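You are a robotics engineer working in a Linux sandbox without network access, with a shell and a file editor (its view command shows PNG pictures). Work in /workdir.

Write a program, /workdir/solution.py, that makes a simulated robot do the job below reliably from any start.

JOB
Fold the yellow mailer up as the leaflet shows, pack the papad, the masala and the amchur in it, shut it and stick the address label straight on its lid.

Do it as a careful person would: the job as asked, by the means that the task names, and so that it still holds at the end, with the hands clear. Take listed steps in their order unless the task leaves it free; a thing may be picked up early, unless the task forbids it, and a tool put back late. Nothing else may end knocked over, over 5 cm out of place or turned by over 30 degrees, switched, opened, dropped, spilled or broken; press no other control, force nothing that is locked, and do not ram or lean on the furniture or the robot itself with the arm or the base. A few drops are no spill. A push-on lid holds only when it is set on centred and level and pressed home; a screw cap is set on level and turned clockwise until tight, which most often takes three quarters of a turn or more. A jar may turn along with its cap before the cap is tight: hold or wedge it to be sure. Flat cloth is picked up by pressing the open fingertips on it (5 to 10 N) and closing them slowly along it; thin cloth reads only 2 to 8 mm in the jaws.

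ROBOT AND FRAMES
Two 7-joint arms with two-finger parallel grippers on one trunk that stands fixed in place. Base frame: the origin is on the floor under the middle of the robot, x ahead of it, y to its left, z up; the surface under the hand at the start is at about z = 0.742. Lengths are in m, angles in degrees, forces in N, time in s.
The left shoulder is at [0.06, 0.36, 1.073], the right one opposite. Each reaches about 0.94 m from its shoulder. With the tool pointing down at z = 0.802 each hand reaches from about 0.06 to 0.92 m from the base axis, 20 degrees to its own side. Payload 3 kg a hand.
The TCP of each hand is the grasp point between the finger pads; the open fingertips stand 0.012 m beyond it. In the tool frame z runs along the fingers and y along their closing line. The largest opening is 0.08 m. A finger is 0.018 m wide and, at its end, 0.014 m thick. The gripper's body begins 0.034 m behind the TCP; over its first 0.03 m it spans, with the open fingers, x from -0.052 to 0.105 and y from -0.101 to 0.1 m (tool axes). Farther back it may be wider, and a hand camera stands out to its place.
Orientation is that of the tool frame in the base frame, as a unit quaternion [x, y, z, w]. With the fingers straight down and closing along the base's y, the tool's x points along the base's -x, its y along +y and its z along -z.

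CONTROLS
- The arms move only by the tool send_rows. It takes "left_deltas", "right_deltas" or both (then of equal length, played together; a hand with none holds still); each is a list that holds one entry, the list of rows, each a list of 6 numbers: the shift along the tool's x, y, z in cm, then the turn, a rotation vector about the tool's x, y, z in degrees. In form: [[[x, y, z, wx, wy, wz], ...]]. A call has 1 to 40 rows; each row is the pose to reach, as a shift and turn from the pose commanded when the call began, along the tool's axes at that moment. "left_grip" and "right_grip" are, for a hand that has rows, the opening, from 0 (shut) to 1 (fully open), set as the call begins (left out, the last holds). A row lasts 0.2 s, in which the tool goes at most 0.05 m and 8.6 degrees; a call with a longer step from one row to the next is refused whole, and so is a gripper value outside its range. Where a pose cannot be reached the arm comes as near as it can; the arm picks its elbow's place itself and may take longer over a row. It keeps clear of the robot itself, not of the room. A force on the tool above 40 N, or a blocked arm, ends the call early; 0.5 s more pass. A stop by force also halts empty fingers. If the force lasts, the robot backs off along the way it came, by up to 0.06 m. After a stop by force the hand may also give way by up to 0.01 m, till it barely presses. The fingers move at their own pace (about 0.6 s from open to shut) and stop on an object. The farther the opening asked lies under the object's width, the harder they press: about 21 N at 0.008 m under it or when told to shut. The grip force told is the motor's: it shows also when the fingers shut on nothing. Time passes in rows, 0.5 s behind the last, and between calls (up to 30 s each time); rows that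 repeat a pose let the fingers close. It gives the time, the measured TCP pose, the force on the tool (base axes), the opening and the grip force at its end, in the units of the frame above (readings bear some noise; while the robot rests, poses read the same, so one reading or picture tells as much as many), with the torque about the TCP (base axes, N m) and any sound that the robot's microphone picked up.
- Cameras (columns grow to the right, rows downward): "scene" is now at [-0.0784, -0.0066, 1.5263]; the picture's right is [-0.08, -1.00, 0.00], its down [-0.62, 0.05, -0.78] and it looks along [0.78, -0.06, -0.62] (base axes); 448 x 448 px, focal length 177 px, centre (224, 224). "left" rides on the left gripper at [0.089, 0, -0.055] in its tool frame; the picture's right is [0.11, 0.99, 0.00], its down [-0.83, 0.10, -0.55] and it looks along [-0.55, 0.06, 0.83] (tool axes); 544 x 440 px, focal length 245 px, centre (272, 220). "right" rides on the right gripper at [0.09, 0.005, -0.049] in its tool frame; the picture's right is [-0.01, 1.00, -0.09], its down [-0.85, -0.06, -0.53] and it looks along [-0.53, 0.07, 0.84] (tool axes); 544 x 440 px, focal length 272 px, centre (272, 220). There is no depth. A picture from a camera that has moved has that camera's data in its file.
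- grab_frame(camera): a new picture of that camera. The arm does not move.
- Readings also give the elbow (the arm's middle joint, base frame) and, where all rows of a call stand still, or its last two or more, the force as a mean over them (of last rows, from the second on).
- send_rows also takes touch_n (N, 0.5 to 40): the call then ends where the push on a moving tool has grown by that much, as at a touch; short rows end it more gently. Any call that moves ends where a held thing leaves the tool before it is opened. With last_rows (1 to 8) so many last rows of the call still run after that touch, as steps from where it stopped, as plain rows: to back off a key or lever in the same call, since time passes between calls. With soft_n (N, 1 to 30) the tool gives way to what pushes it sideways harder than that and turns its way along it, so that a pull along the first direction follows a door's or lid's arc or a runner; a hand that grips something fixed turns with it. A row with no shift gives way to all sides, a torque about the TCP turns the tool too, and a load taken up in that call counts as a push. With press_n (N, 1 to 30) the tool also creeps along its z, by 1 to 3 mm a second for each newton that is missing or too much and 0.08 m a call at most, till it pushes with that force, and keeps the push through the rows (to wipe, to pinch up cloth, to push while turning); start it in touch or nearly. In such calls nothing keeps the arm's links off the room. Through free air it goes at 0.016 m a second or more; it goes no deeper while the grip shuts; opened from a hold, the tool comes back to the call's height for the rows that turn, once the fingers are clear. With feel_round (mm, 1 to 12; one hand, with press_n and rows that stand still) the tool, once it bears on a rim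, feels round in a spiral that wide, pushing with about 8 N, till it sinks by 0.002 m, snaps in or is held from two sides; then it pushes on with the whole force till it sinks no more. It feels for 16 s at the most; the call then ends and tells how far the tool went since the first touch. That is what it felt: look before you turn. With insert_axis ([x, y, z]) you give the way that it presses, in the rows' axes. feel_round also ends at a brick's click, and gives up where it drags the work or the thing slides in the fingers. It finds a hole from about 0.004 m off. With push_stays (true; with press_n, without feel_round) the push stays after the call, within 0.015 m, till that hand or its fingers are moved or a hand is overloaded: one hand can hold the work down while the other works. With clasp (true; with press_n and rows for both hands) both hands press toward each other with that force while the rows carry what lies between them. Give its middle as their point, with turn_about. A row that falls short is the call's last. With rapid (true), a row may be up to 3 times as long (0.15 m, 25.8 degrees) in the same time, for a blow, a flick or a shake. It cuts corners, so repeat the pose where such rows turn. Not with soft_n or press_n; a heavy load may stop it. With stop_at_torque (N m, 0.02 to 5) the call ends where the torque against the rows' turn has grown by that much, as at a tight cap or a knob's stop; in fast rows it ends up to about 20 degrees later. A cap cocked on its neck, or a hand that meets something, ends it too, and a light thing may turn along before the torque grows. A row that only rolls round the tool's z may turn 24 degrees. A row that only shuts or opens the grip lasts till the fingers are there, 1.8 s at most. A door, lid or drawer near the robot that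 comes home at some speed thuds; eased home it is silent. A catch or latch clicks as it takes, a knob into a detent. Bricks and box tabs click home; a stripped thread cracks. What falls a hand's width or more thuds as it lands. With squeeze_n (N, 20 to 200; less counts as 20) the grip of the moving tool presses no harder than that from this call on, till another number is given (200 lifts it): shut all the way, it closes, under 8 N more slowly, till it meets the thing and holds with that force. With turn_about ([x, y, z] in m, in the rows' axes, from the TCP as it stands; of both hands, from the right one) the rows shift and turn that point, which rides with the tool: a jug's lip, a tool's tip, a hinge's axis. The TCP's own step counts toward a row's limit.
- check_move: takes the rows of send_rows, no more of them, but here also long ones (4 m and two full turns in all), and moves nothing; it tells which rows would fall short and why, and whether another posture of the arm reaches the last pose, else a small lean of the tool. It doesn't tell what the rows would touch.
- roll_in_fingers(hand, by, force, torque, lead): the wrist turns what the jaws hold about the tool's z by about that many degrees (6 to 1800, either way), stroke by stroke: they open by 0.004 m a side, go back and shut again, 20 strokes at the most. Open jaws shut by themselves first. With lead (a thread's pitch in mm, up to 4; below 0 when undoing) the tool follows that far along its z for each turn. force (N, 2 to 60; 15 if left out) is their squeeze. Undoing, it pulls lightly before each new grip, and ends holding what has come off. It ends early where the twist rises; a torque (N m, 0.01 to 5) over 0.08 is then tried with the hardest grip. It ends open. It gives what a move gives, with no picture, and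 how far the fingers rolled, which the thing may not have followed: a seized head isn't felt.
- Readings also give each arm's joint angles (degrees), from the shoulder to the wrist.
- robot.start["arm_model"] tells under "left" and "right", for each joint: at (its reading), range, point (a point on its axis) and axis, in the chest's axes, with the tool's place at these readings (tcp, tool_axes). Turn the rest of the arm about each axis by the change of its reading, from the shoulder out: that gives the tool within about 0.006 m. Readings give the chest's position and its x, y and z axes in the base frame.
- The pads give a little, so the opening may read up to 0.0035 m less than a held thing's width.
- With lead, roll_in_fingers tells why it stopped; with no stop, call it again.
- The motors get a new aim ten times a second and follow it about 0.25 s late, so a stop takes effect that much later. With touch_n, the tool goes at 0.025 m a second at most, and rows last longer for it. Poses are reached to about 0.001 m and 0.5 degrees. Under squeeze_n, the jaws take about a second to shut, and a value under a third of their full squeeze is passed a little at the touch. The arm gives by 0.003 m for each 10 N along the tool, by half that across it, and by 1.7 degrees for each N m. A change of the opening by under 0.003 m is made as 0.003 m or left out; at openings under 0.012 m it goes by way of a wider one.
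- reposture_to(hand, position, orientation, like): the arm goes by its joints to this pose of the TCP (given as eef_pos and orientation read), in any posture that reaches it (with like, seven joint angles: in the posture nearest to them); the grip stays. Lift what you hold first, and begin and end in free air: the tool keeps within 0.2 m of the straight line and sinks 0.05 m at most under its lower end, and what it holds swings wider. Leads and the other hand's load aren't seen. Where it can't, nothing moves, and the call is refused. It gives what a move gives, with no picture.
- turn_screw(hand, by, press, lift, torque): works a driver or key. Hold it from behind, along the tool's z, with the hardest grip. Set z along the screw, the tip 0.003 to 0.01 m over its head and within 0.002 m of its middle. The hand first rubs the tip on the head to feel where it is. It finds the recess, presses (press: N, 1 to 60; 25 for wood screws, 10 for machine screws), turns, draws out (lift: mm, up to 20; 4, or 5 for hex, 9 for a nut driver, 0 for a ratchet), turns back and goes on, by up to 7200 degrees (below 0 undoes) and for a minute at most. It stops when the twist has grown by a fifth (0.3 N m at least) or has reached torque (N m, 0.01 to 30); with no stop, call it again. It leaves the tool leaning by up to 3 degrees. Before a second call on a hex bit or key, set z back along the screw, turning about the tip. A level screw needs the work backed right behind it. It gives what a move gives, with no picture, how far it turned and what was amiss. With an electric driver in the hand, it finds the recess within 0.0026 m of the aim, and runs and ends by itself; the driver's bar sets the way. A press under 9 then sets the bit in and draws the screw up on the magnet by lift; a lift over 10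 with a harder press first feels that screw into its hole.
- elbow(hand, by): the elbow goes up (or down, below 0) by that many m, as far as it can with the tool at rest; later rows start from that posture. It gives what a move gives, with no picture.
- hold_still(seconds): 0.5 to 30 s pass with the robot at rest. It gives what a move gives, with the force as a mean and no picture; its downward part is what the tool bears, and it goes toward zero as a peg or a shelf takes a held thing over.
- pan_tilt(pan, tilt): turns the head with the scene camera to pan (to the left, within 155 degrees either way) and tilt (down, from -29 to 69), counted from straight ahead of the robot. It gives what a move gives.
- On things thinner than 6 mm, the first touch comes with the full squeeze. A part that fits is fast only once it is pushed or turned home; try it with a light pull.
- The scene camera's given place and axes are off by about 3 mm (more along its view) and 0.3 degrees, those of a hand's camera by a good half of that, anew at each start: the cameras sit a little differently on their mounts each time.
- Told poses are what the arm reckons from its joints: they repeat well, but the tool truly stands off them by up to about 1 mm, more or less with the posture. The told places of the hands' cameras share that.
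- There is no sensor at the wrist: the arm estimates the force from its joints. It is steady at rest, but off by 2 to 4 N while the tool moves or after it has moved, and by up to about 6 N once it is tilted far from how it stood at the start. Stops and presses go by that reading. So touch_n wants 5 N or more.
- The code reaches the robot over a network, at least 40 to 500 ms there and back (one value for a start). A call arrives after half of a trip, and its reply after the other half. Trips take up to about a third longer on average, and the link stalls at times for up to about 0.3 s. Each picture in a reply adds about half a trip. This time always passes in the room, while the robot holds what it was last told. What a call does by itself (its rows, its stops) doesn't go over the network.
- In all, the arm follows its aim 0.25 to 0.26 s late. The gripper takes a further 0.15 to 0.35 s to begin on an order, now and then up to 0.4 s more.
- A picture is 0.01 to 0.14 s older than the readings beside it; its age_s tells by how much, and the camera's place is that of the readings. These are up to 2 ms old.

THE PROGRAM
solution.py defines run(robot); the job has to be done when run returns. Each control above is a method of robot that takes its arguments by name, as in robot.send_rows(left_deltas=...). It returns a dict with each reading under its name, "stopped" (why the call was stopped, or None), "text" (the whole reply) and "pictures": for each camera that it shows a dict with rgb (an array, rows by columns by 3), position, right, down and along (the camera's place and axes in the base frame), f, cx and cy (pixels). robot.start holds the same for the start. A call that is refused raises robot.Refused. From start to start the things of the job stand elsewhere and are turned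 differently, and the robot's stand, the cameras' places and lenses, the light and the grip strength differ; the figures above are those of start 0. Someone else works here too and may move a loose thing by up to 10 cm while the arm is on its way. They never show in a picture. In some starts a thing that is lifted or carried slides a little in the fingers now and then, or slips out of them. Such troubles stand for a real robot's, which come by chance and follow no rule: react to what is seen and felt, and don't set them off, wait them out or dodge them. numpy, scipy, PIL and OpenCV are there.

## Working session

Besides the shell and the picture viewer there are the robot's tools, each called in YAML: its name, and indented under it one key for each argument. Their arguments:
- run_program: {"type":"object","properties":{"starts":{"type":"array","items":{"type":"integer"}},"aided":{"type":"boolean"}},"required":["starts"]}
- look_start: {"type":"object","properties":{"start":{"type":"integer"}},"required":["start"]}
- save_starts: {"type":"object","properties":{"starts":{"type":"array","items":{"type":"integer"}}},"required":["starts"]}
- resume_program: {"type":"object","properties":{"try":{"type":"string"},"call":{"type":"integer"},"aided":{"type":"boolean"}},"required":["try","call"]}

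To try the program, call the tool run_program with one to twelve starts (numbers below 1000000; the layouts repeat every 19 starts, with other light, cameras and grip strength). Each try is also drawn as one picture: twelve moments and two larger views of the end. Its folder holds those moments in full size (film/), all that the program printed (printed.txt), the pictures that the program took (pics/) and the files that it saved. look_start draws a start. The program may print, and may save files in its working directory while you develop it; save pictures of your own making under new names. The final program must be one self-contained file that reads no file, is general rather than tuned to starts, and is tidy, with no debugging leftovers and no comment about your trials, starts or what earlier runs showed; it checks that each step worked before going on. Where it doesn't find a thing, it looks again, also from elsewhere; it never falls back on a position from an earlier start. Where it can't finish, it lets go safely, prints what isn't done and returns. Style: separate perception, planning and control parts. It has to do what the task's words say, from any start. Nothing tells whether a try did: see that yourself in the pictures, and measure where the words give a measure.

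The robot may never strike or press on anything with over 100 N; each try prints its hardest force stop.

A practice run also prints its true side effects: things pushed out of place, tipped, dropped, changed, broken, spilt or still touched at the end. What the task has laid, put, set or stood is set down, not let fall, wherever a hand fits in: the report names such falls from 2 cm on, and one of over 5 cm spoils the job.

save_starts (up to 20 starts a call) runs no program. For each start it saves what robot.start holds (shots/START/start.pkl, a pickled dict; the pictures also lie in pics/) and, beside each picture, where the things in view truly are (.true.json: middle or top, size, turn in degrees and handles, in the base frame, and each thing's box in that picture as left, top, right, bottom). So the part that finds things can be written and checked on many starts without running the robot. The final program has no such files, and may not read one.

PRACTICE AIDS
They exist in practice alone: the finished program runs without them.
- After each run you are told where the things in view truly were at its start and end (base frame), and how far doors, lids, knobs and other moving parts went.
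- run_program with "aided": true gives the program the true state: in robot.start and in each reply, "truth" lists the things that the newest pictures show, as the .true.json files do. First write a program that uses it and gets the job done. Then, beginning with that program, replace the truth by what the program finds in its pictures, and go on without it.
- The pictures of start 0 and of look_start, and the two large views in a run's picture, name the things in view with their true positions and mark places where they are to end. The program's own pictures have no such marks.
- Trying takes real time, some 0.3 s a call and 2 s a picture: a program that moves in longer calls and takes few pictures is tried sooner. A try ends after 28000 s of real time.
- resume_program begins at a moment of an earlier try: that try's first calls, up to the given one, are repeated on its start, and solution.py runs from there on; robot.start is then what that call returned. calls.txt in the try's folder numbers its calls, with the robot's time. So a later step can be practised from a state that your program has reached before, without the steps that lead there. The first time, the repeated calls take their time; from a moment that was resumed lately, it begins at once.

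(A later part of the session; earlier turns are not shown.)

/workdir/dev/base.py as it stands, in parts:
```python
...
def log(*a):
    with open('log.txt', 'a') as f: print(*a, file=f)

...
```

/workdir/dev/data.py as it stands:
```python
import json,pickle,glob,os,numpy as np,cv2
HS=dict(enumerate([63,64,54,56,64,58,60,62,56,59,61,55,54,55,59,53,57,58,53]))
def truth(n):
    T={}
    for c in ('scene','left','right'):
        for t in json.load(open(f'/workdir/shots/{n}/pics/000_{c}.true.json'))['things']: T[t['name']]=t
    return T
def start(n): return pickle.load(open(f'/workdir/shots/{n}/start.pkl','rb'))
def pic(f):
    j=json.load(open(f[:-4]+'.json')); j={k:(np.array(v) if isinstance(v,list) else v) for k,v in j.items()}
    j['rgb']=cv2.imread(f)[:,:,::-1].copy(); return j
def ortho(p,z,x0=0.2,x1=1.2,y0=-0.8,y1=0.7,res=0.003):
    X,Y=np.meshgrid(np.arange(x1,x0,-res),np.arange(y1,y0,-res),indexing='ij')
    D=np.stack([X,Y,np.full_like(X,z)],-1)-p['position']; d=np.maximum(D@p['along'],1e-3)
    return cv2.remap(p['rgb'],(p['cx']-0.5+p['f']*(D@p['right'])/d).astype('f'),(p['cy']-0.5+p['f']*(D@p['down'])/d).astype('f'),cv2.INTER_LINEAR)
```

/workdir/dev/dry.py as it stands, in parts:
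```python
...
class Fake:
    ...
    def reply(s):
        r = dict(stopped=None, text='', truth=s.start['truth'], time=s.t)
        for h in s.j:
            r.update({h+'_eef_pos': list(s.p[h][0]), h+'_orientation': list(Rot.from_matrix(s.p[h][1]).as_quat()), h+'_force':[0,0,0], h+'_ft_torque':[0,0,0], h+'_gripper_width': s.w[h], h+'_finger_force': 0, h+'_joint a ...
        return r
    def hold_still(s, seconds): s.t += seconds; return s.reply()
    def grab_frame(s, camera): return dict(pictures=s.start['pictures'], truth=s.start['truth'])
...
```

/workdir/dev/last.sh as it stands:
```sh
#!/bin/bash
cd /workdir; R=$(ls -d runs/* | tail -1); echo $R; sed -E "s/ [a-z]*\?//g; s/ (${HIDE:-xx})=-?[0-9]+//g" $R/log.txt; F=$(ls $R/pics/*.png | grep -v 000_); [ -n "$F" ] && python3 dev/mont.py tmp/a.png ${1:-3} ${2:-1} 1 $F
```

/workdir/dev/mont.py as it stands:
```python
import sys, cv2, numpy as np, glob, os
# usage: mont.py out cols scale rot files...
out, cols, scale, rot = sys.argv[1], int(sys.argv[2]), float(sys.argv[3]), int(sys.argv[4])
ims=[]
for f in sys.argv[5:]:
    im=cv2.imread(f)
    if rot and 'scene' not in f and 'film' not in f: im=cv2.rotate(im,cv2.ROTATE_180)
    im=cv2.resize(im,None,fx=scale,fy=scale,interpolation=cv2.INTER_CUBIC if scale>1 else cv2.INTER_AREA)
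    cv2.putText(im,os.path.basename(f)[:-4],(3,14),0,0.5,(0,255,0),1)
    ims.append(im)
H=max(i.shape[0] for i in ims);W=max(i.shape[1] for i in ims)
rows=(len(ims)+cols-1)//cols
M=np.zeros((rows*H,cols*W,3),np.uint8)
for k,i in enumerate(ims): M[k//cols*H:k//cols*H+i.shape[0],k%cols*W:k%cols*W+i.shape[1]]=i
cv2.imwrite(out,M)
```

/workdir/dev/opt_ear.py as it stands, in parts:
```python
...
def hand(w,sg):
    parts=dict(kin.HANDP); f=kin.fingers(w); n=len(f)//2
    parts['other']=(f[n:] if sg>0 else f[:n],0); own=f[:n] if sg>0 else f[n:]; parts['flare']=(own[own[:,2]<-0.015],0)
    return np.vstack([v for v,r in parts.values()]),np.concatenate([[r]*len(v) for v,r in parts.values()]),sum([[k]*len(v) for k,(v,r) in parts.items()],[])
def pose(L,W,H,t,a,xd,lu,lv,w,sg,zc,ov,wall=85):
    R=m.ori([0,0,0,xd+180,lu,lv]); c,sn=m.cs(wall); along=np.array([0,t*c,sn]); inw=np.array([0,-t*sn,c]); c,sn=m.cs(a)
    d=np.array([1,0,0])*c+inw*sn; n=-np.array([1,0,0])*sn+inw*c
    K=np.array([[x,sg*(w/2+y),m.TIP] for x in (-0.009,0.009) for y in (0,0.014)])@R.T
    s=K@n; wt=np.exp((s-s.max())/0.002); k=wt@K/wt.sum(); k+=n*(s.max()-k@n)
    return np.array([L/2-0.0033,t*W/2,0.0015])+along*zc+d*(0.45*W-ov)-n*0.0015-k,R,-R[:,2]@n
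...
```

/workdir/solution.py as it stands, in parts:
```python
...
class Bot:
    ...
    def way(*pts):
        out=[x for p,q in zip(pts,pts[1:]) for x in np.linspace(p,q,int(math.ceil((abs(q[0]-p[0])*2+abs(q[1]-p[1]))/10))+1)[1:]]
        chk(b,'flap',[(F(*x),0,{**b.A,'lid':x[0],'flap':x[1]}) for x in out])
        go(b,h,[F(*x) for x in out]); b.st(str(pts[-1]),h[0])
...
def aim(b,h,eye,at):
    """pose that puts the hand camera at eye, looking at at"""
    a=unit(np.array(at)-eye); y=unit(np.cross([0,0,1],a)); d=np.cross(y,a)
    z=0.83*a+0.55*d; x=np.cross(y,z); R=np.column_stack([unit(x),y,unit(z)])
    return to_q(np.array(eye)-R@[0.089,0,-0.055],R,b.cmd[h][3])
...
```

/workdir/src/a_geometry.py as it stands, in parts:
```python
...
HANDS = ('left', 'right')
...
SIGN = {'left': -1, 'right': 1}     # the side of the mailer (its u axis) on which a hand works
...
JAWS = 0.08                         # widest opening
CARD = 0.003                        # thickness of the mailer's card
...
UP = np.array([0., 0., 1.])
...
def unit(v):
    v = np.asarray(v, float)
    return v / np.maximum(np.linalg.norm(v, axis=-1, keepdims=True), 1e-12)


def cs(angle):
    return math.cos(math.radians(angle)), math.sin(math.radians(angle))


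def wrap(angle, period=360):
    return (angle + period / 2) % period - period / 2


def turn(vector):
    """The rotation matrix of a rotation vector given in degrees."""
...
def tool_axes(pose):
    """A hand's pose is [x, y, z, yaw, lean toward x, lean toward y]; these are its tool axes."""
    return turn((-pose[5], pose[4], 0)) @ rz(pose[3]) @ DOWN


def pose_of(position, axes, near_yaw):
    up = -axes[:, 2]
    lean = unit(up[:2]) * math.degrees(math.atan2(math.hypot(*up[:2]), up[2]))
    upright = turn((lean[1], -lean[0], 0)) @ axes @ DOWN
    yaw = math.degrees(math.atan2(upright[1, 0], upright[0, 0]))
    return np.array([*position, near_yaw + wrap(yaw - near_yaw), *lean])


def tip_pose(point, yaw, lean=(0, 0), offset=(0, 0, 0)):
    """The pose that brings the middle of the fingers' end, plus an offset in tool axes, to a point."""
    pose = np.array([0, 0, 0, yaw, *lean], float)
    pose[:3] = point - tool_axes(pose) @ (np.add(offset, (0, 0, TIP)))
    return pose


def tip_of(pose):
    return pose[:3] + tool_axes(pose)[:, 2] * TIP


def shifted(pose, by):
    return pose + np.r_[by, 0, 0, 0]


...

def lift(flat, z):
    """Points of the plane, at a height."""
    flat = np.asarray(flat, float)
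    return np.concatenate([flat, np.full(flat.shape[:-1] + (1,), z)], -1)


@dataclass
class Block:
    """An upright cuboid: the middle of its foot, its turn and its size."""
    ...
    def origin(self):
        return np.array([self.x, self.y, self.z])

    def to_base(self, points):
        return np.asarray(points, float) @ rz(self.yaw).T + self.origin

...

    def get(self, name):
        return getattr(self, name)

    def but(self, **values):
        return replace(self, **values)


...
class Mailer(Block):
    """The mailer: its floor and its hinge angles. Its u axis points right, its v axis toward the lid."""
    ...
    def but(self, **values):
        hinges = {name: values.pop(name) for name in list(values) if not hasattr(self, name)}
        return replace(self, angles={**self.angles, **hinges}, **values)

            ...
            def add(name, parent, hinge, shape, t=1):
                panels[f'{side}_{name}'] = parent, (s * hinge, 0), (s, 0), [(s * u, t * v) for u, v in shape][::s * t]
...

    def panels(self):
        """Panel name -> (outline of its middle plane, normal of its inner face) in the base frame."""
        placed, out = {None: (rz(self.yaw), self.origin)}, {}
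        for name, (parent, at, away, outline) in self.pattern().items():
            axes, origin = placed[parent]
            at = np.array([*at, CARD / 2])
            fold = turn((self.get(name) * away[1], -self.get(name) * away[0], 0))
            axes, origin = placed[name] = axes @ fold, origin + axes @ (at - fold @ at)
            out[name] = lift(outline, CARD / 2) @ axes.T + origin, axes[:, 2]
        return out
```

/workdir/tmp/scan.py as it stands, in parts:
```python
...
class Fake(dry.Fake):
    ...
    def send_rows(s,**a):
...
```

View /workdir/tmp/a.png

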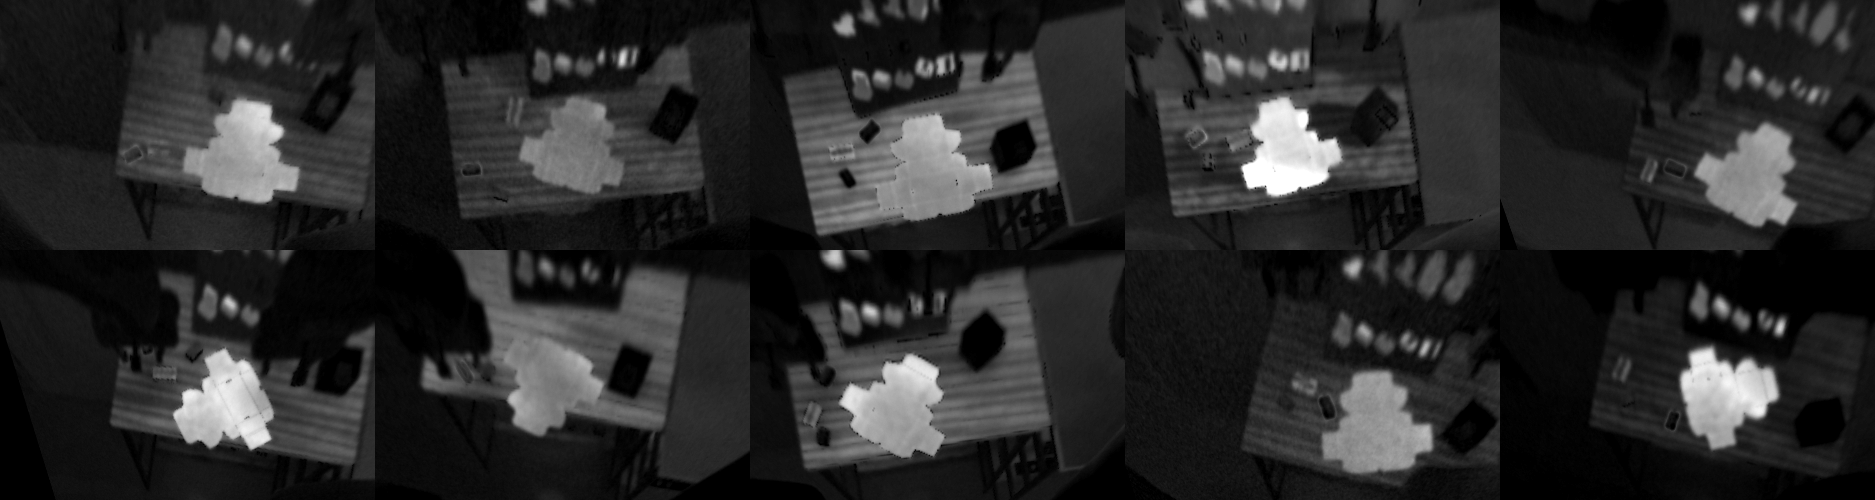

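```bash
cd /workdir && python3 - <<'E'
s=open('src/a_geometry.py').read()
s=s.replace('''    def get(self, name):
        return getattr(self, name)

''','''    def slabs(self):
        """Name -> (outline half way through the thickness, vector from there to one face)."""
        return {'body': (self.corners(self.height / 2), UP * self.height / 2)}

    def get(self, name):
        return getattr(self, name)

''')
s=s.replace('''    def panels(self):
        """Panel name -> (outline of its middle plane, normal of its inner face) in the base frame."""
''','''    def slabs(self):
''').replace("@ axes.T + origin, axes[:, 2]\n","@ axes.T + origin, axes[:, 2] * CARD / 2\n")
s=s.replace('''@dataclass
class Block:''','''def hand_balls(pose, opening):
    """Balls (middle and radius) that cover a hand."""
    balls = [(0, s * (opening / 2 + y), z, r) for s in (-1, 1) for y, z, r in ((.007, .003, .015), (.017, -.022, .019))]
    balls += [(0, y, -0.066, 0.037) for y in (-0.072, -0.036, 0, 0.036, 0.072)]
    balls += [(-0.04, 0, -0.063, 0.026), (0.055, 0, -0.085, 0.016), (0.094, 0, -0.063, 0.024)]
    balls += [(0, 0, -z, 0.052) for z in (0.13, 0.18, 0.23)]
    balls = np.array(balls)
    balls[:, :3] = balls[:, :3] @ tool_axes(pose).T + pose[:3]
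    return balls


@dataclass
class Block:''')
open('src/a_geometry.py','w').write(s)
E
cat > src/b_fit.py <<'E'


# ======================================================================================
# Perception
# ======================================================================================

MOUNT_SPREAD = np.array([0.002, 0.002, 0.003, 0.2, 0.2, 0.2])   # how far a camera may sit off its told place


class View:
    """A picture with its camera; `mount` corrects the camera's told place, `robot` are balls that hide things."""

    def __init__(self, camera, picture, mount=None, robot=None):
        self.camera = camera
        self.rgb = cv2.GaussianBlur(np.asarray(picture['rgb'], np.float32), (0, 0), 0.6)
        self.focal = picture['f']
        self.centre = np.array([picture['cx'], picture['cy']]) - 0.5
        self.told = np.array(picture['position']), np.array([picture[key] for key in ('right', 'down', 'along')])
        self.mount = np.zeros(6) if mount is None else mount
        self.robot = np.zeros((0, 4)) if robot is None else robot

    @property
    def eye(self):
        return self.told[0] + self.mount[:3] @ self.told[1]

    def pixels(self, points, nudge=0):
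        mount = self.mount + nudge
        seen = ((points - self.told[0]) @ self.told[1].T - mount[:3]) @ turn(mount[3:])
        return self.centre + self.focal * seen[..., :2] / np.maximum(seen[..., 2:], 1e-3)

    def shows(self, points):
        """Which points lie in the picture and not behind the robot."""
        at = self.pixels(points)
        clear = np.all((at > 3) & (at < np.array(self.rgb.shape[1::-1]) - 4), -1)
        rays, far = unit(points - self.eye), np.linalg.norm(points - self.eye, axis=-1)
        for ball in self.robot:
            middle = ball[:3] - self.eye
            if np.linalg.norm(middle) > ball[3] + 0.02:
                along = rays @ middle
                clear &= (along < 0) | (along > far) | (middle @ middle - along ** 2 > ball[3] ** 2)
        return clear

    def sample(self, at):
        at = np.clip(at, -9, 9999).astype(np.float32)
        rows = at.reshape(-1, at.shape[-2], 2)
        if not rows.size:
            return np.zeros(at.shape[:-1] + (3,))
        colours = cv2.remap(self.rgb, rows, None, cv2.INTER_LINEAR, borderMode=cv2.BORDER_REPLICATE)
        return colours.reshape(at.shape[:-1] + (3,))

    def colours(self, points):
        return self.sample(self.pixels(points))


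def plane_grid(low, high, cell):
    axes = [np.arange(a, b, cell) for a, b in zip(low, high)]
    return np.stack(np.meshgrid(*axes, indexing='ij'), -1)


def slab_corners(model):
    """The corners of all slabs: first those of one face, then those of the other."""
    slabs = model.slabs().values()
    return np.vstack([outline + side * half for side in (1, -1) for outline, half in slabs])


def first_hit(slabs, eye, points):
    """For each slab and point, where the ray from the eye meets the slab (1 is at the point)."""
    rays, hits = points - eye, []
    for outline, half in slabs:
        sides = rays @ np.cross(outline - eye, np.roll(outline, -1, 0) - eye).T
        reach = (outline[0] - eye) @ half / (rays @ half + 1e-15)
        hits.append(np.where((np.all(sides > 0, -1) | np.all(sides < 0, -1)) & (reach > 0), reach, np.inf))
    return np.array(hits)


class Contour:
    """Points along the edges of a model that one view shows."""

    def __init__(self, model, view, spacing, only=None):
        self.view = view
        names, slabs = np.array(list(model.slabs())), list(model.slabs().values())
        sizes = [len(outline) for outline, _ in slabs]
        middle = np.vstack([outline for outline, _ in slabs])
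        follower = np.concatenate([np.roll(np.arange(n), -1) + at - n for n, at in zip(sizes, np.cumsum(sizes))])
        counts = (np.linalg.norm(middle[follower] - middle, axis=1) / spacing).astype(int)
        start = np.repeat(np.arange(len(middle)), counts)
        end, slab = follower[start], np.repeat(np.arange(len(slabs)), sizes)[start]
        share = np.concatenate([(np.arange(n) + 0.5) / max(n, 1) for n in counts])[:, None]
        half = np.array([half for _, half in slabs])[slab]
        along = unit(middle[end] - middle[start])
        points = middle[start] + share * (middle[end] - middle[start])
        outward, to_eye = unit(np.cross(along, half)), unit(view.eye - points)
        facing = np.sum(unit(half) * to_eye, 1)
        side = np.sign(facing)
        if not isinstance(model, Mailer):       # a solid's outline takes in the sides that show
            side *= np.where(np.sum(outward * to_eye, 1) > 0, -1, 1)
        points = points + side[:, None] * half
        beyond = points + 0.004 * unit(np.cross(along, to_eye)) * np.sign(facing)[:, None]
        hits = first_hit(slabs, view.eye, beyond)
        hits[slab, np.arange(len(slab))] = np.inf
        keep = view.shows(points) & np.isinf(hits.min(0)) & (np.abs(facing) > 0.12)
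        if only is not None:
            keep &= np.isin(names[slab], only)
        other_face = len(middle) * (side < 0)
        self.start, self.end = (start + other_face)[keep], (end + other_face)[keep]
        self.share, self.facing, self.names = share[keep], np.sign(facing)[keep, None], names[slab][keep]

    def pixels(self, corners, nudge=0, further=0):
        return self.view.pixels(corners[self.start] + (self.share + further) * (corners[self.end] - corners[self.start]),
                                nudge)

    def match(self, corners, tone, reach):
        """Looks across each edge point for a drop in tone. Returns pixels, normals, offsets and weights."""
        at = self.pixels(corners)
        along = unit(self.pixels(corners, further=0.01) - at)
        normal = np.c_[-along[:, 1], along[:, 0]] * self.facing
        steps = np.arange(-2.5 * reach - 2, 2.5 * reach + 2.01, 0.5)
        line = at[:, None] + steps[:, None] * normal[:, None]
        colours = np.mean([self.view.sample(line + k * along[:, None]) for k in (-1.2, 0, 1.2)], 0)
        drop, steps = np.maximum(tone(self.view, colours), 0), steps[2:-2]
        peak = np.zeros_like(drop, bool)
        peak[:, 1:-1] = (drop[:, 1:-1] > drop[:, :-2]) & (drop[:, 1:-1] >= drop[:, 2:])
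        before, after = np.roll(drop, 1, 1), np.roll(drop, -1, 1)
        place = steps + 0.25 * peak * (after - before) / (2 * drop - before - after + 1e-9)
        votes = peak * drop ** 3 / (1 + drop ** 3) * np.sqrt(drop / (drop.max(1, keepdims=True) + 1e-9))
        votes = votes * np.exp(-0.5 * (place / reach) ** 2)
        return at, normal, (votes * place).sum(1) / (votes.sum(1) + 1e-9), votes.max(1)


def fit_edges(model, spreads, views, tone, reaches=(8, 5, 3, 2, 1.3, 1, 1), spacing=0.005, only=None, mounts=()):
    """Moves the values named in `spreads` till the model's edges lie on those in the views.

    The mounts of the cameras named in `mounts` are corrected too, in place.
    Returns the model and, for each slab, how well each of its visible edge points was found (0 to 1).
    """
    names, spread = list(spreads), np.array(list(spreads.values()))
    moved = np.zeros(len(names) + 6 * len(mounts))
    for reach in reaches:
        corners = slab_corners(model)
        varied = [slab_corners(model.but(**{name: model.get(name) + 0.01 * spreads[name]})) for name in names]
        normal_matrix, pull, found = np.eye(len(moved)), -moved, {}
        for view in views:
            contour = Contour(model, view, spacing, only)
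            if not len(contour.start):
                continue
            at, normal, offset, weight = contour.match(corners, tone, reach)
            changed = [contour.pixels(other) for other in varied]
            for camera in mounts:
                changed += [contour.pixels(corners, nudge * (camera == view.camera))
                            for nudge in np.diag(0.01 * MOUNT_SPREAD)]
            slope = np.sum((np.array(changed) - at) * normal, -1) / 0.01
            normal_matrix += slope * weight @ slope.T / (reach + 1) ** 2
            pull += slope * weight @ offset / (reach + 1) ** 2
            for name in set(contour.names):
                found.setdefault(name, []).extend(weight[contour.names == name])
        step = np.linalg.solve(normal_matrix, pull)
        moved += step
        model = model.but(**{name: model.get(name) + by for name, by in zip(names, step[:len(names)] * spread)})
        for camera, by in zip(mounts, step[len(names):].reshape(-1, 6)):
            next(view for view in views if view.camera == camera).mount[:] += by * MOUNT_SPREAD
    return model, found


def quality(found, least=40):
    weights = sum(found.values(), [])
    return sum(weights) / max(len(weights), least)


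def falls(values):
    return values[:, :-4] - values[:, 4:]


def card_tone(rgb):
    return np.log(np.maximum(np.minimum(rgb[..., 0], rgb[..., 1]) - 0.65 * rgb[..., 2], 0) + 15)


def blank_edge(view, colours):
    return falls(card_tone(colours)) / 0.1


def find_blank(view, guess, spreads):
    """Searches a view for the flat blank at any place and turn. Returns it and the quality of the match."""
    cell, half = 0.005, 64
    grid = plane_grid((0.0, -0.95), (1.3, 0.75), cell)
    points = lift(grid, guess.z + CARD)
    slope = np.stack(np.gradient(cv2.GaussianBlur(card_tone(view.colours(points)), (0, 0), 1)), -1)
    slope *= (view.shows(points) / (np.linalg.norm(slope, axis=-1) + 0.08))[..., None]
    slope = cv2.GaussianBlur(slope.astype(np.float32), (0, 0), 2)
    tries = []
    for yaw in range(0, 360, 6):
        shape = np.zeros((2 * half + 1,) * 2, np.float32)
        for outline, _ in guess.but(x=0, y=0, yaw=yaw).slabs().values():
            cv2.fillConvexPoly(shape, np.round(outline[:, 1::-1] / cell + half).astype(np.int32), 1)
        score = cv2.matchTemplate(slope, np.stack(np.gradient(shape), -1), cv2.TM_CCORR)
        row, column = np.unravel_index(score.argmax(), score.shape)
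        tries.append((score.max(), *grid[row + half, column + half], wrap(yaw)))
    fits = [fit_edges(guess.but(x=x, y=y, yaw=yaw), spreads, [view], blank_edge)
            for _, x, y, yaw in sorted(tries)[-4:]]
    return max(((model, quality(found, 200)) for model, found in fits), key=lambda fit: fit[1])
E
cat > dev/lib.py <<'E'
import sys,glob,time; sys.path.insert(0,'/workdir/dev')
from data import *
for f in sorted(glob.glob('/workdir/src/[a-d]_*.py')): exec(compile(open(f).read(),f,'exec'))
def true_mailer(n):
    m=truth(n)['yellow mailer']; return Mailer(*m['centre'][:2],m['foot_top_z'][0],m['yaw'],*m['size'][:2],HS[n]/1000)
def diff(a,b): return ' '.join(f'{k[0]}{(getattr(a,k)-getattr(b,k))*1000:+.1f}' for k in ('x','y','z','length','width','height'))+f' yaw{wrap(a.yaw-b.yaw):+.1f}'
def draw(view,models,scale=2,tone=None,rot=True,spacing=0.005):
    im=cv2.resize(view.rgb[:,:,::-1],None,fx=scale,fy=scale,interpolation=cv2.INTER_CUBIC).clip(0,255).astype('u1')
    for m in models:
        c=Contour(m,view,spacing)
        if not len(c.start): continue
        at=c.pixels(slab_corners(m)); w=c.match(slab_corners(m),tone,1)[3] if tone else np.ones(len(at))
        for p,k in zip(at,w): cv2.circle(im,tuple(np.int32(np.round((p+0.5)*scale-0.5))),1,(255,255,0) if k>0.4 else (255,0,255),-1)
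    return im if view.camera=='scene' or not rot else im[::-1,::-1].copy()
def sheet(ims,cols,f='/workdir/tmp/a.png'):
    H=max(i.shape[0] for i in ims);W=max(i.shape[1] for i in ims); M=np.zeros((-(-len(ims)//cols)*H,cols*W,3),np.uint8)
    for k,i in enumerate(ims): M[k//cols*H:k//cols*H+i.shape[0],k%cols*W:k%cols*W+i.shape[1]]=i if i.ndim==3 else i[...,None]
    cv2.imwrite(f,M)
E
cat > tmp/t.py <<'E'
exec(open('/workdir/dev/lib.py').read())
for n in range(19):
    t=time.time(); v=View('scene',start(n)['pictures']['scene'])
    m,q=find_blank(v,Mailer(0,0,0.742,0,0.178,0.107,0.058),dict(x=.03,y=.03,yaw=8,length=.015,width=.006,height=.005))
    print(n,diff(m,true_mailer(n)),round(q,2),round(time.time()-t,1))
E
python3 tmp/t.py
```

```text
0 x-2.4 y-0.6 z+0.0 l+2.8 w+3.5 h+0.7 yaw-0.3 0.93 0.5
1 x-7.7 y+2.4 z+1.0 l+2.7 w+2.1 h-0.4 yaw-0.2 0.93 0.5
2 x-5.4 y+1.6 z+8.0 l+0.2 w+2.2 h-0.8 yaw-0.2 0.94 0.5
3 x-6.9 y-2.2 z+5.0 l+2.0 w+2.2 h-0.4 yaw-0.2 0.93 0.5
4 x+1.6 y+0.5 z+6.0 l-1.0 w+1.9 h+0.2 yaw-0.1 0.92 0.5
5 x+4.0 y-2.3 z-2.0 l+1.8 w+4.6 h+0.7 yaw-0.1 0.93 0.5
6 x-11.1 y-3.0 z+11.0 l+2.2 w+3.1 h-0.7 yaw+0.2 0.92 0.5
7 x-5.4 y-0.5 z+7.0 l+3.4 w+2.8 h+0.2 yaw+0.4 0.94 0.5
8 x-8.2 y+7.1 z+10.0 l+1.6 w+1.0 h-0.5 yaw+0.6 0.94 0.5
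9 x-10.6 y+5.8 z+7.0 l+2.3 w+2.6 h+0.6 yaw+0.1 0.92 0.5
10 x-9.7 y-1.0 z+11.0 l+1.1 w+0.9 h-1.0 yaw+0.1 0.94 0.5
11 x+0.4 y+11.7 z+4.0 l+4.7 w+1.0 h+0.5 yaw-0.2 0.93 0.5
12 x-5.3 y-1.0 z+3.0 l+2.1 w+2.6 h-0.3 yaw+0.6 0.92 0.5
13 x-12.7 y-1.9 z+10.0 l+2.1 w+1.3 h-0.4 yaw+0.8 0.91 0.5
14 x-1.3 y+4.1 z-7.0 l+1.7 w+1.5 h+1.6 yaw-0.0 0.94 0.5
15 x+16.4 y-5.5 z-6.0 l+7.5 w+4.0 h+1.0 yaw+0.6 0.91 0.5
16 x-2.1 y+0.7 z+0.0 l+2.4 w+1.2 h+1.5 yaw-0.6 0.94 0.5
17 x+8.2 y-9.3 z-4.0 l+6.5 w+5.4 h+1.4 yaw-0.2 0.92 0.5
18 x+7.0 y+1.9 z-6.0 l+8.2 w+4.3 h+2.4 yaw+0.2 0.95 0.5
```

```bash
cd /workdir && cat > src/e_arms.py <<'E'


# ======================================================================================
# Control
# ======================================================================================

class Failed(Exception):
    """A step did not work."""


def eased(distance, angle, step, swing):
    """Shares of a straight move, one for each row, that start and end gently."""
    distance = max(distance, 1e-6)
    longest = min(step, swing * distance / max(angle, 1e-6))
    if distance <= min(0.012, longest) * (1 + 1e-6):
        return [1.]
    for count in range(2, 9999):
        row = np.arange(count)
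        sizes = np.minimum(0.006 + 0.011 * np.minimum(row + 0.6, count - 1 - row), longest)
        if sizes.sum() >= distance * (1 - 1e-6):
            break
    return np.cumsum(sizes) / sizes.sum()


class Arms:
    """Moves the hands through poses of the base frame, and reads the robot's senses."""

    def __init__(self, robot):
        self.robot = robot
        self.reply = robot.hold_still(seconds=0.5)
        self.aim = {hand: self.pose(hand) for hand in HANDS}
        self.mounts = {camera: np.zeros(6) for camera in HANDS + ('scene',)}

    def pose(self, hand):
        position = np.array(self.reply[hand + '_eef_pos'])
        axes = Rotation.from_quat(self.reply[hand + '_orientation']).as_matrix()
        return pose_of(position, axes, bearing(hand, position) - SIGN[hand] * self.joints(hand)[6])

    def joints(self, hand):
        return np.array(self.reply[hand + '_joint angles'])

    def force(self, hand):
        return np.array(self.reply[hand + '_force'])

    def opening(self, hand):
        return self.reply[hand + '_gripper_width']

    def look(self, camera):
        picture = self.robot.grab_frame(camera=camera)['pictures'][camera]
        balls = np.vstack([hand_balls(self.pose(hand), self.opening(hand)) for hand in HANDS])
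        return View(camera, picture, self.mounts[camera], balls)

    def wait(self, seconds):
        self.reply = self.robot.hold_still(seconds=seconds)

    def rows(self, hand, poses):
        start, axes = self.aim[hand][:3], tool_axes(self.aim[hand])
        return [np.r_[(pose[:3] - start) @ axes * 100,
                      Rotation.from_matrix(axes.T @ tool_axes(pose)).as_rotvec(degrees=True)].tolist() for pose in poses]

    def move(self, ways, opening=None, step=0.04, swing=8., hold=0, **options):
        """Takes each hand in `ways` through its poses. Returns whether nothing cut the move short."""
        ways = {hand: np.atleast_2d(way) for hand, way in ways.items()}
        path = [np.array([self.aim[hand] for hand in ways])]
        for index in range(max(map(len, ways.values()))):
            start = path[-1]
            change = np.array([way[min(index, len(way) - 1)] for way in ways.values()]) - start
            angle = (np.abs(change[:, 3]) + np.linalg.norm(change[:, 4:], axis=1)).max()
            shares = eased(np.linalg.norm(change[:, :3], axis=1).max(), angle, step, swing)
            path += [start + share * change for share in shares]
        path = np.array(path + path[-1:] * hold)
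        while len(path) > 1:
            turned = np.abs(path[1:41] - path[0])[..., 3:].sum(-1).max(-1)
            count = np.cumprod(turned < 150).sum()
            order = dict(options)
            for index, hand in enumerate(ways):
                order[hand + '_deltas'] = [self.rows(hand, path[1:count + 1, index])]
                if opening is not None:
                    order[hand + '_grip'] = float(np.clip(opening / JAWS, 0, 1))
            self.reply = self.robot.send_rows(**order)
            path = path[count:]
            self.aim.update(zip(ways, path[0]))
            short = [hand for hand in ways if any(key.startswith(hand + ' hand out of reach') for key in self.reply)]
            if self.reply['stopped'] or short:
                self.aim.update({hand: self.pose(hand) for hand in (HANDS if self.reply['stopped'] else short)})
                return False
        return True

    def go(self, hand, way, opening=None, **options):
        return self.move({hand: way}, opening, **options)

    def reposture(self, hand, pose, joints):
        self.reply = self.robot.reposture_to(
            hand=hand, position=pose[:3].tolist(), orientation=Rotation.from_matrix(tool_axes(pose)).as_quat().tolist(),
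            like=np.asarray(joints, float).tolist())
        self.aim[hand] = pose.copy()
E
python3 - <<'E'
s=open('/workdir/src/a_geometry.py').read()
s=s.replace('''def lift(flat''','''def shoulder(hand):
    return np.array([0.06, -0.36 * SIGN[hand]])


def bearing(hand, point):
    """The direction from a shoulder to a point: the yaw at which that hand's wrist is not rolled."""
    x, y = point[:2] - shoulder(hand)
    return math.degrees(math.atan2(y, x))


def lift(flat''')
open('/workdir/src/a_geometry.py','w').write(s)
E
cat > dev/spy.py <<'E'

# ---- development only
import json, pickle, sys
def log(*a):
    with open('log.txt', 'a') as f: print(*a, file=f)
class Spy:
    def __init__(s, robot):
        s.r = robot; s.start = robot.start; s.Refused = robot.Refused; s.n = 0; s.T = {}; s.see(s.start)
    def see(s, r):
        s.fresh = set()
        for t in r.get('truth', []):
            k = t['name'].replace('yellow mailer ', ''); s.T[k] = t; s.fresh.add(k)
    def __getattr__(s, name):
        def call(**k):
            s.n += 1; r = getattr(s.r, name)(**k); s.see(r)
            f = sys._getframe(1); where = []
            while f and f.f_code.co_name != 'run':
                if f.f_code.co_name not in ('move', 'go', 'look', '<listcomp>'): where.append(f'{f.f_code.co_name}+{f.f_lineno-f.f_code.co_firstlineno}')
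                f = f.f_back
            with open('raw.jsonl', 'a') as f: f.write(json.dumps({'n': s.n, 'call': name, 'where': where, **{a: v for a, v in r.items() if a not in ('pictures', 'text')}}) + '\n')
            if r.get('stopped'): log(f'[{s.n}] STOP', where[:2], r['stopped'][:130])
            for a, v in r.items():
                if 'out of reach' in a or a in ('heard',): log(f'[{s.n}] ##', where[:2], a[:24], str(v)[:150])
            return r
        return call
    def block(s, name):
        t = s.T[name]; return Block(*t['centre'][:2], t['foot_top_z'][0], t['yaw'], *t['size'])
E
cat > dev/x.py <<'E'
def run(robot):
    robot=Spy(robot); a=Arms(robot)
    m,q=find_blank(View('scene',robot.start['pictures']['scene']),Mailer(0,0,0.742,0,0.178,0.107,0.058),dict(x=.03,y=.03,yaw=8,length=.015,width=.006,height=.005))
    c=m.to_base([0,0.05,0])
    S={h:np.array([min(c[0]-0.03,0.6),c[1]-SIGN[h]*0.25,c[2]+0.36,0,15,0]) for h in HANDS}
    a.move(S,JAWS); robot.pan_tilt(pan=math.degrees(math.atan2(c[1],c[0])),tilt=50)
    for k in HANDS+('scene',): a.look(k)
    a.go('right',shifted(S['right'],[0,-0.1,0]))
    for h in HANDS:
        b=bearing(h,c)
        for dy,z in ((-50,0.25),(15,0.13),(90,0.2)):
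            y=b+SIGN[h]*dy; d=np.array(cs(y))
            a.go(h,np.array([*(c[:2]-0.04*np.array(cs(b))),c[2]+z,y,*(10*d)])); a.look(h)
        Q=lambda z: tip_pose(m.to_base([0,0,z]),b)
        a.go(h,Q(0.03),0.0); a.go(h,Q(-0.02),step=0.002,touch_n=8)
        log(h,'touch',tip_of(a.pose(h))[2]-0.003,robot.T['yellow mailer']['foot_top_z'],a.force(h))
        a.go(h,Q(0.2),JAWS)
        if h=='left':
            for k in ('papad','masala','amchur'):
                t=robot.block(k); y=bearing(h,t.origin)/2; d=np.array(cs(y))
                p=t.origin[:2]-0.0*d; r=np.linalg.norm(p-shoulder(h)); p=shoulder(h)+(p-shoulder(h))*min(1,0.74/r)
                a.go(h,np.array([*p,t.z+0.13,y,*(8*d)])); a.look(h)
            a.go(h,shifted(S[h],[0,0.1,0]))
        else:
            t=robot.block('address label'); y=bearing(h,t.origin)
            for dy in (-35,35):
                d=np.array(cs(y+dy)); p=t.origin[:2]; r=np.linalg.norm(p-shoulder(h)); p=shoulder(h)+(p-shoulder(h))*min(1,0.74/r)
                a.go(h,np.array([*p,t.z+0.11,y+dy,*(5*d)])); a.look(h)
E
cat > dev/mk.sh <<'E'
#!/bin/bash
cd /workdir; cat src/[a-z]_*.py dev/spy.py ${1:-dev/x.py} > solution.py; python3 -m py_compile solution.py
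E
dev/mk.sh
```

```text
(no output)
```

run_program:
  starts: [4]
  aided: true

```text
start 4: the program ran to its end; ended at 75 s after 36 calls; force stops 0; side effects: none; picture: runs/061_start4/film.png
truly, at the start (base frame, m): yellow mailer middle [0.449, -0.037, 0.738], turned -79.0 degrees; papad middle [0.577, 0.329, 0.745], turned -80.0 degrees; yellow mailer inside top [0.454, -0.036, 0.739], turned -79.0 degrees; masala middle [0.659, 0.22, 0.747], turned -43.0 degrees; amchur middle [0.477, 0.308, 0.747], turned 34.0 degrees; address label middle [0.526, -0.348, 0.812], turned -70.0 degrees; yellow mailer right outer wall middle [0.474, -0.163, 0.738], turned to -0.0 degrees (shut 90.0, open 0.0); yellow mailer right back ear middle [0.555, -0.135, 0.738], turned to 0.0 degrees (shut 90.0, open 0.0); yellow mailer right wall top middle [0.481, -0.198, 0.738], turned to -0.0 degrees (shut 90.0, open 0.0); yellow mailer right inner wall middle [0.487, -0.232, 0.738], turned to -0.0 degrees (shut 90.0, open 0.0); yellow mailer back wall middle [0.534, -0.02, 0.738], turned to -0.0 degrees (shut 90.0, open 0.0); yellow mailer right front ear middle [0.389, -0.168, 0.738], turned to -0.0 degrees (shut 90.0, open 0.0); yellow mailer right lid wing middle [0.639, -0.111, 0.738], turned to 0.0 degrees (shut 90.0, open 0.0); label feeder middle [0.569, -0.333, 0.774], turned -70.0 degrees; yellow mailer front wall middle [0.365, -0.053, 0.738], turned to -0.0 degrees (shut 90.0, open 0.0); yellow mailer lid middle [0.617, -0.004, 0.738], turned to -0.0 degrees (shut 90.0, open 0.0)
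truly, at the end (base frame, m): yellow mailer middle [0.45, -0.037, 0.738], turned -79.0 degrees; papad middle [0.577, 0.329, 0.745], turned -80.0 degrees; yellow mailer inside top [0.454, -0.036, 0.739], turned -79.0 degrees; masala middle [0.659, 0.22, 0.747], turned -43.0 degrees; amchur middle [0.477, 0.308, 0.747], turned 34.0 degrees; address label middle [0.526, -0.348, 0.812], turned -70.0 degrees; label feeder middle [0.569, -0.333, 0.774], turned -70.0 degrees; yellow mailer right inner wall middle [0.487, -0.232, 0.738], turned to -0.0 degrees (shut 90.0, open 0.0); yellow mailer right wall top middle [0.481, -0.198, 0.738], turned to -0.0 degrees (shut 90.0, open 0.0); yellow mailer right outer wall middle [0.474, -0.163, 0.738], turned to 0.0 degrees (shut 90.0, open 0.0); yellow mailer right back ear middle [0.555, -0.135, 0.738], turned to 0.0 degrees (shut 90.0, open 0.0); yellow mailer right front ear middle [0.389, -0.168, 0.738], turned to 0.0 degrees (shut 90.0, open 0.0); yellow mailer right lid wing middle [0.639, -0.111, 0.738], turned to 0.0 degrees (shut 90.0, open 0.0); yellow mailer back wall middle [0.534, -0.02, 0.738], turned to -0.0 degrees (shut 90.0, open 0.0); yellow mailer front wall middle [0.365, -0.053, 0.738], turned to 0.0 degrees (shut 90.0, open 0.0); yellow mailer lid middle [0.618, -0.004, 0.738], turned to 0.0 degrees (shut 90.0, open 0.0)
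truly, parts that move: yellow mailer right outer wall turns from 90 (shut) to 0 (open) degrees: -0 at the start, -0 to -0 on the way, 0 at the end; yellow mailer right back ear turns from 90 (shut) to 0 (open) degrees: 0 at the start, 0 to 0 on the way, 0 at the end; yellow mailer right wall top turns from 90 (shut) to 0 (open) degrees: -0 at the start, -0 to -0 on the way, -0 at the end; yellow mailer right inner wall turns from 90 (shut) to 0 (open) degrees: -0 at the start, -0 to -0 on the way, -0 at the end; yellow mailer back wall turns from 90 (shut) to 0 (open) degrees: -0 at the start, -0 to -0 on the way, -0 at the end; yellow mailer right front ear turns from 90 (shut) to 0 (open) degrees: -0 at the start, -0 to -0 on the way, 0 at the end; yellow mailer right lid wing turns from 90 (shut) to 0 (open) degrees: 0 at the start, 0 to 0 on the way, 0 at the end; yellow mailer front wall turns from 90 (shut) to 0 (open) degrees: -0 at the start, -0 to -0 on the way, 0 at the end
```

```bash
cd /workdir && dev/last.sh 5 0.7
```

```text
runs/061_start4
[15] STOP [] stopped in row 20 (left hand): the force on the tool changed by as much as was asked; the commanded pose now lies on the row's lin
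left touch 0.7359000507641098 [0.736, 0.739] [ 0.1 -0.3  2.3]
[31] STOP [] stopped in row 19 (right hand): the force on the tool changed by as much as was asked; the commanded pose now lies on the row's li
right touch 0.7363000507438773 [0.736, 0.739] [-2.  -1.5  7.1]
```

View /workdir/tmp/a.png

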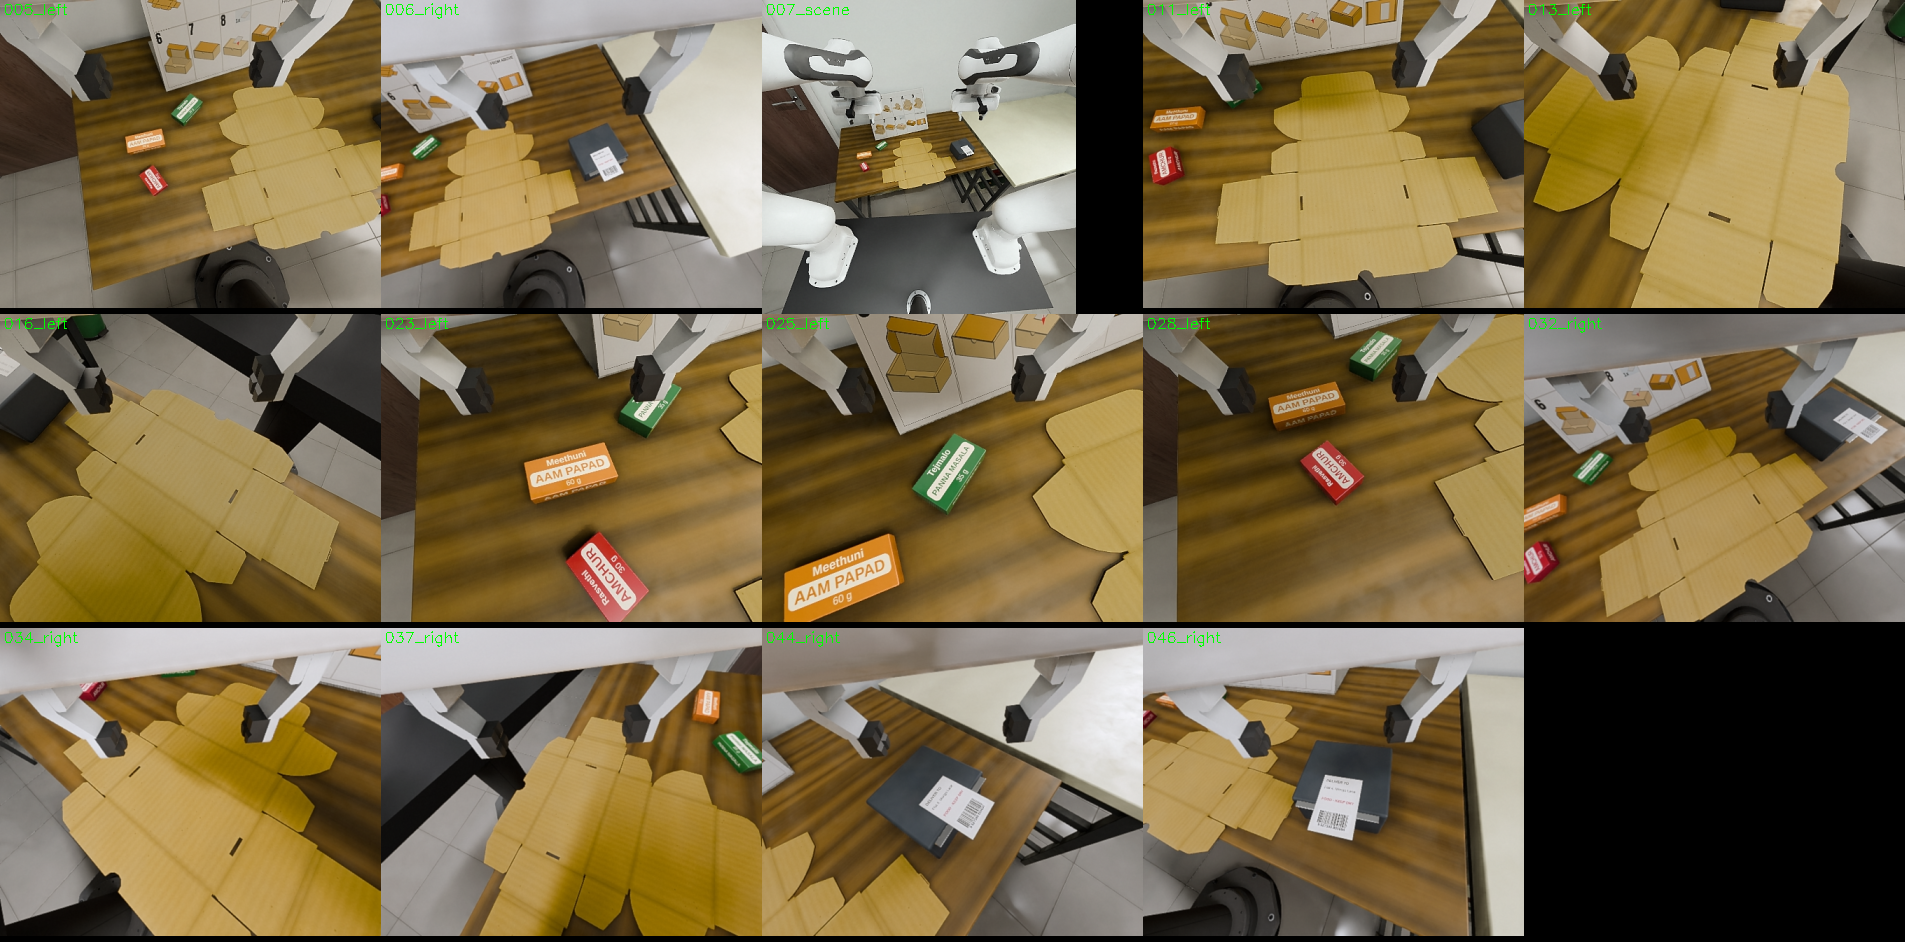

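```bash
cd /workdir && cat >> dev/x.py <<'E'
    a.go('right',S['right']); robot.pan_tilt(pan=0,tilt=-29)
    a.move({h:np.array([0.5,-SIGN[h]*0.62,1.3,-SIGN[h]*50,-60*0.64,SIGN[h]*60*0.77]) for h in HANDS})
E
dev/mk.sh
```

```text
(no output)
```

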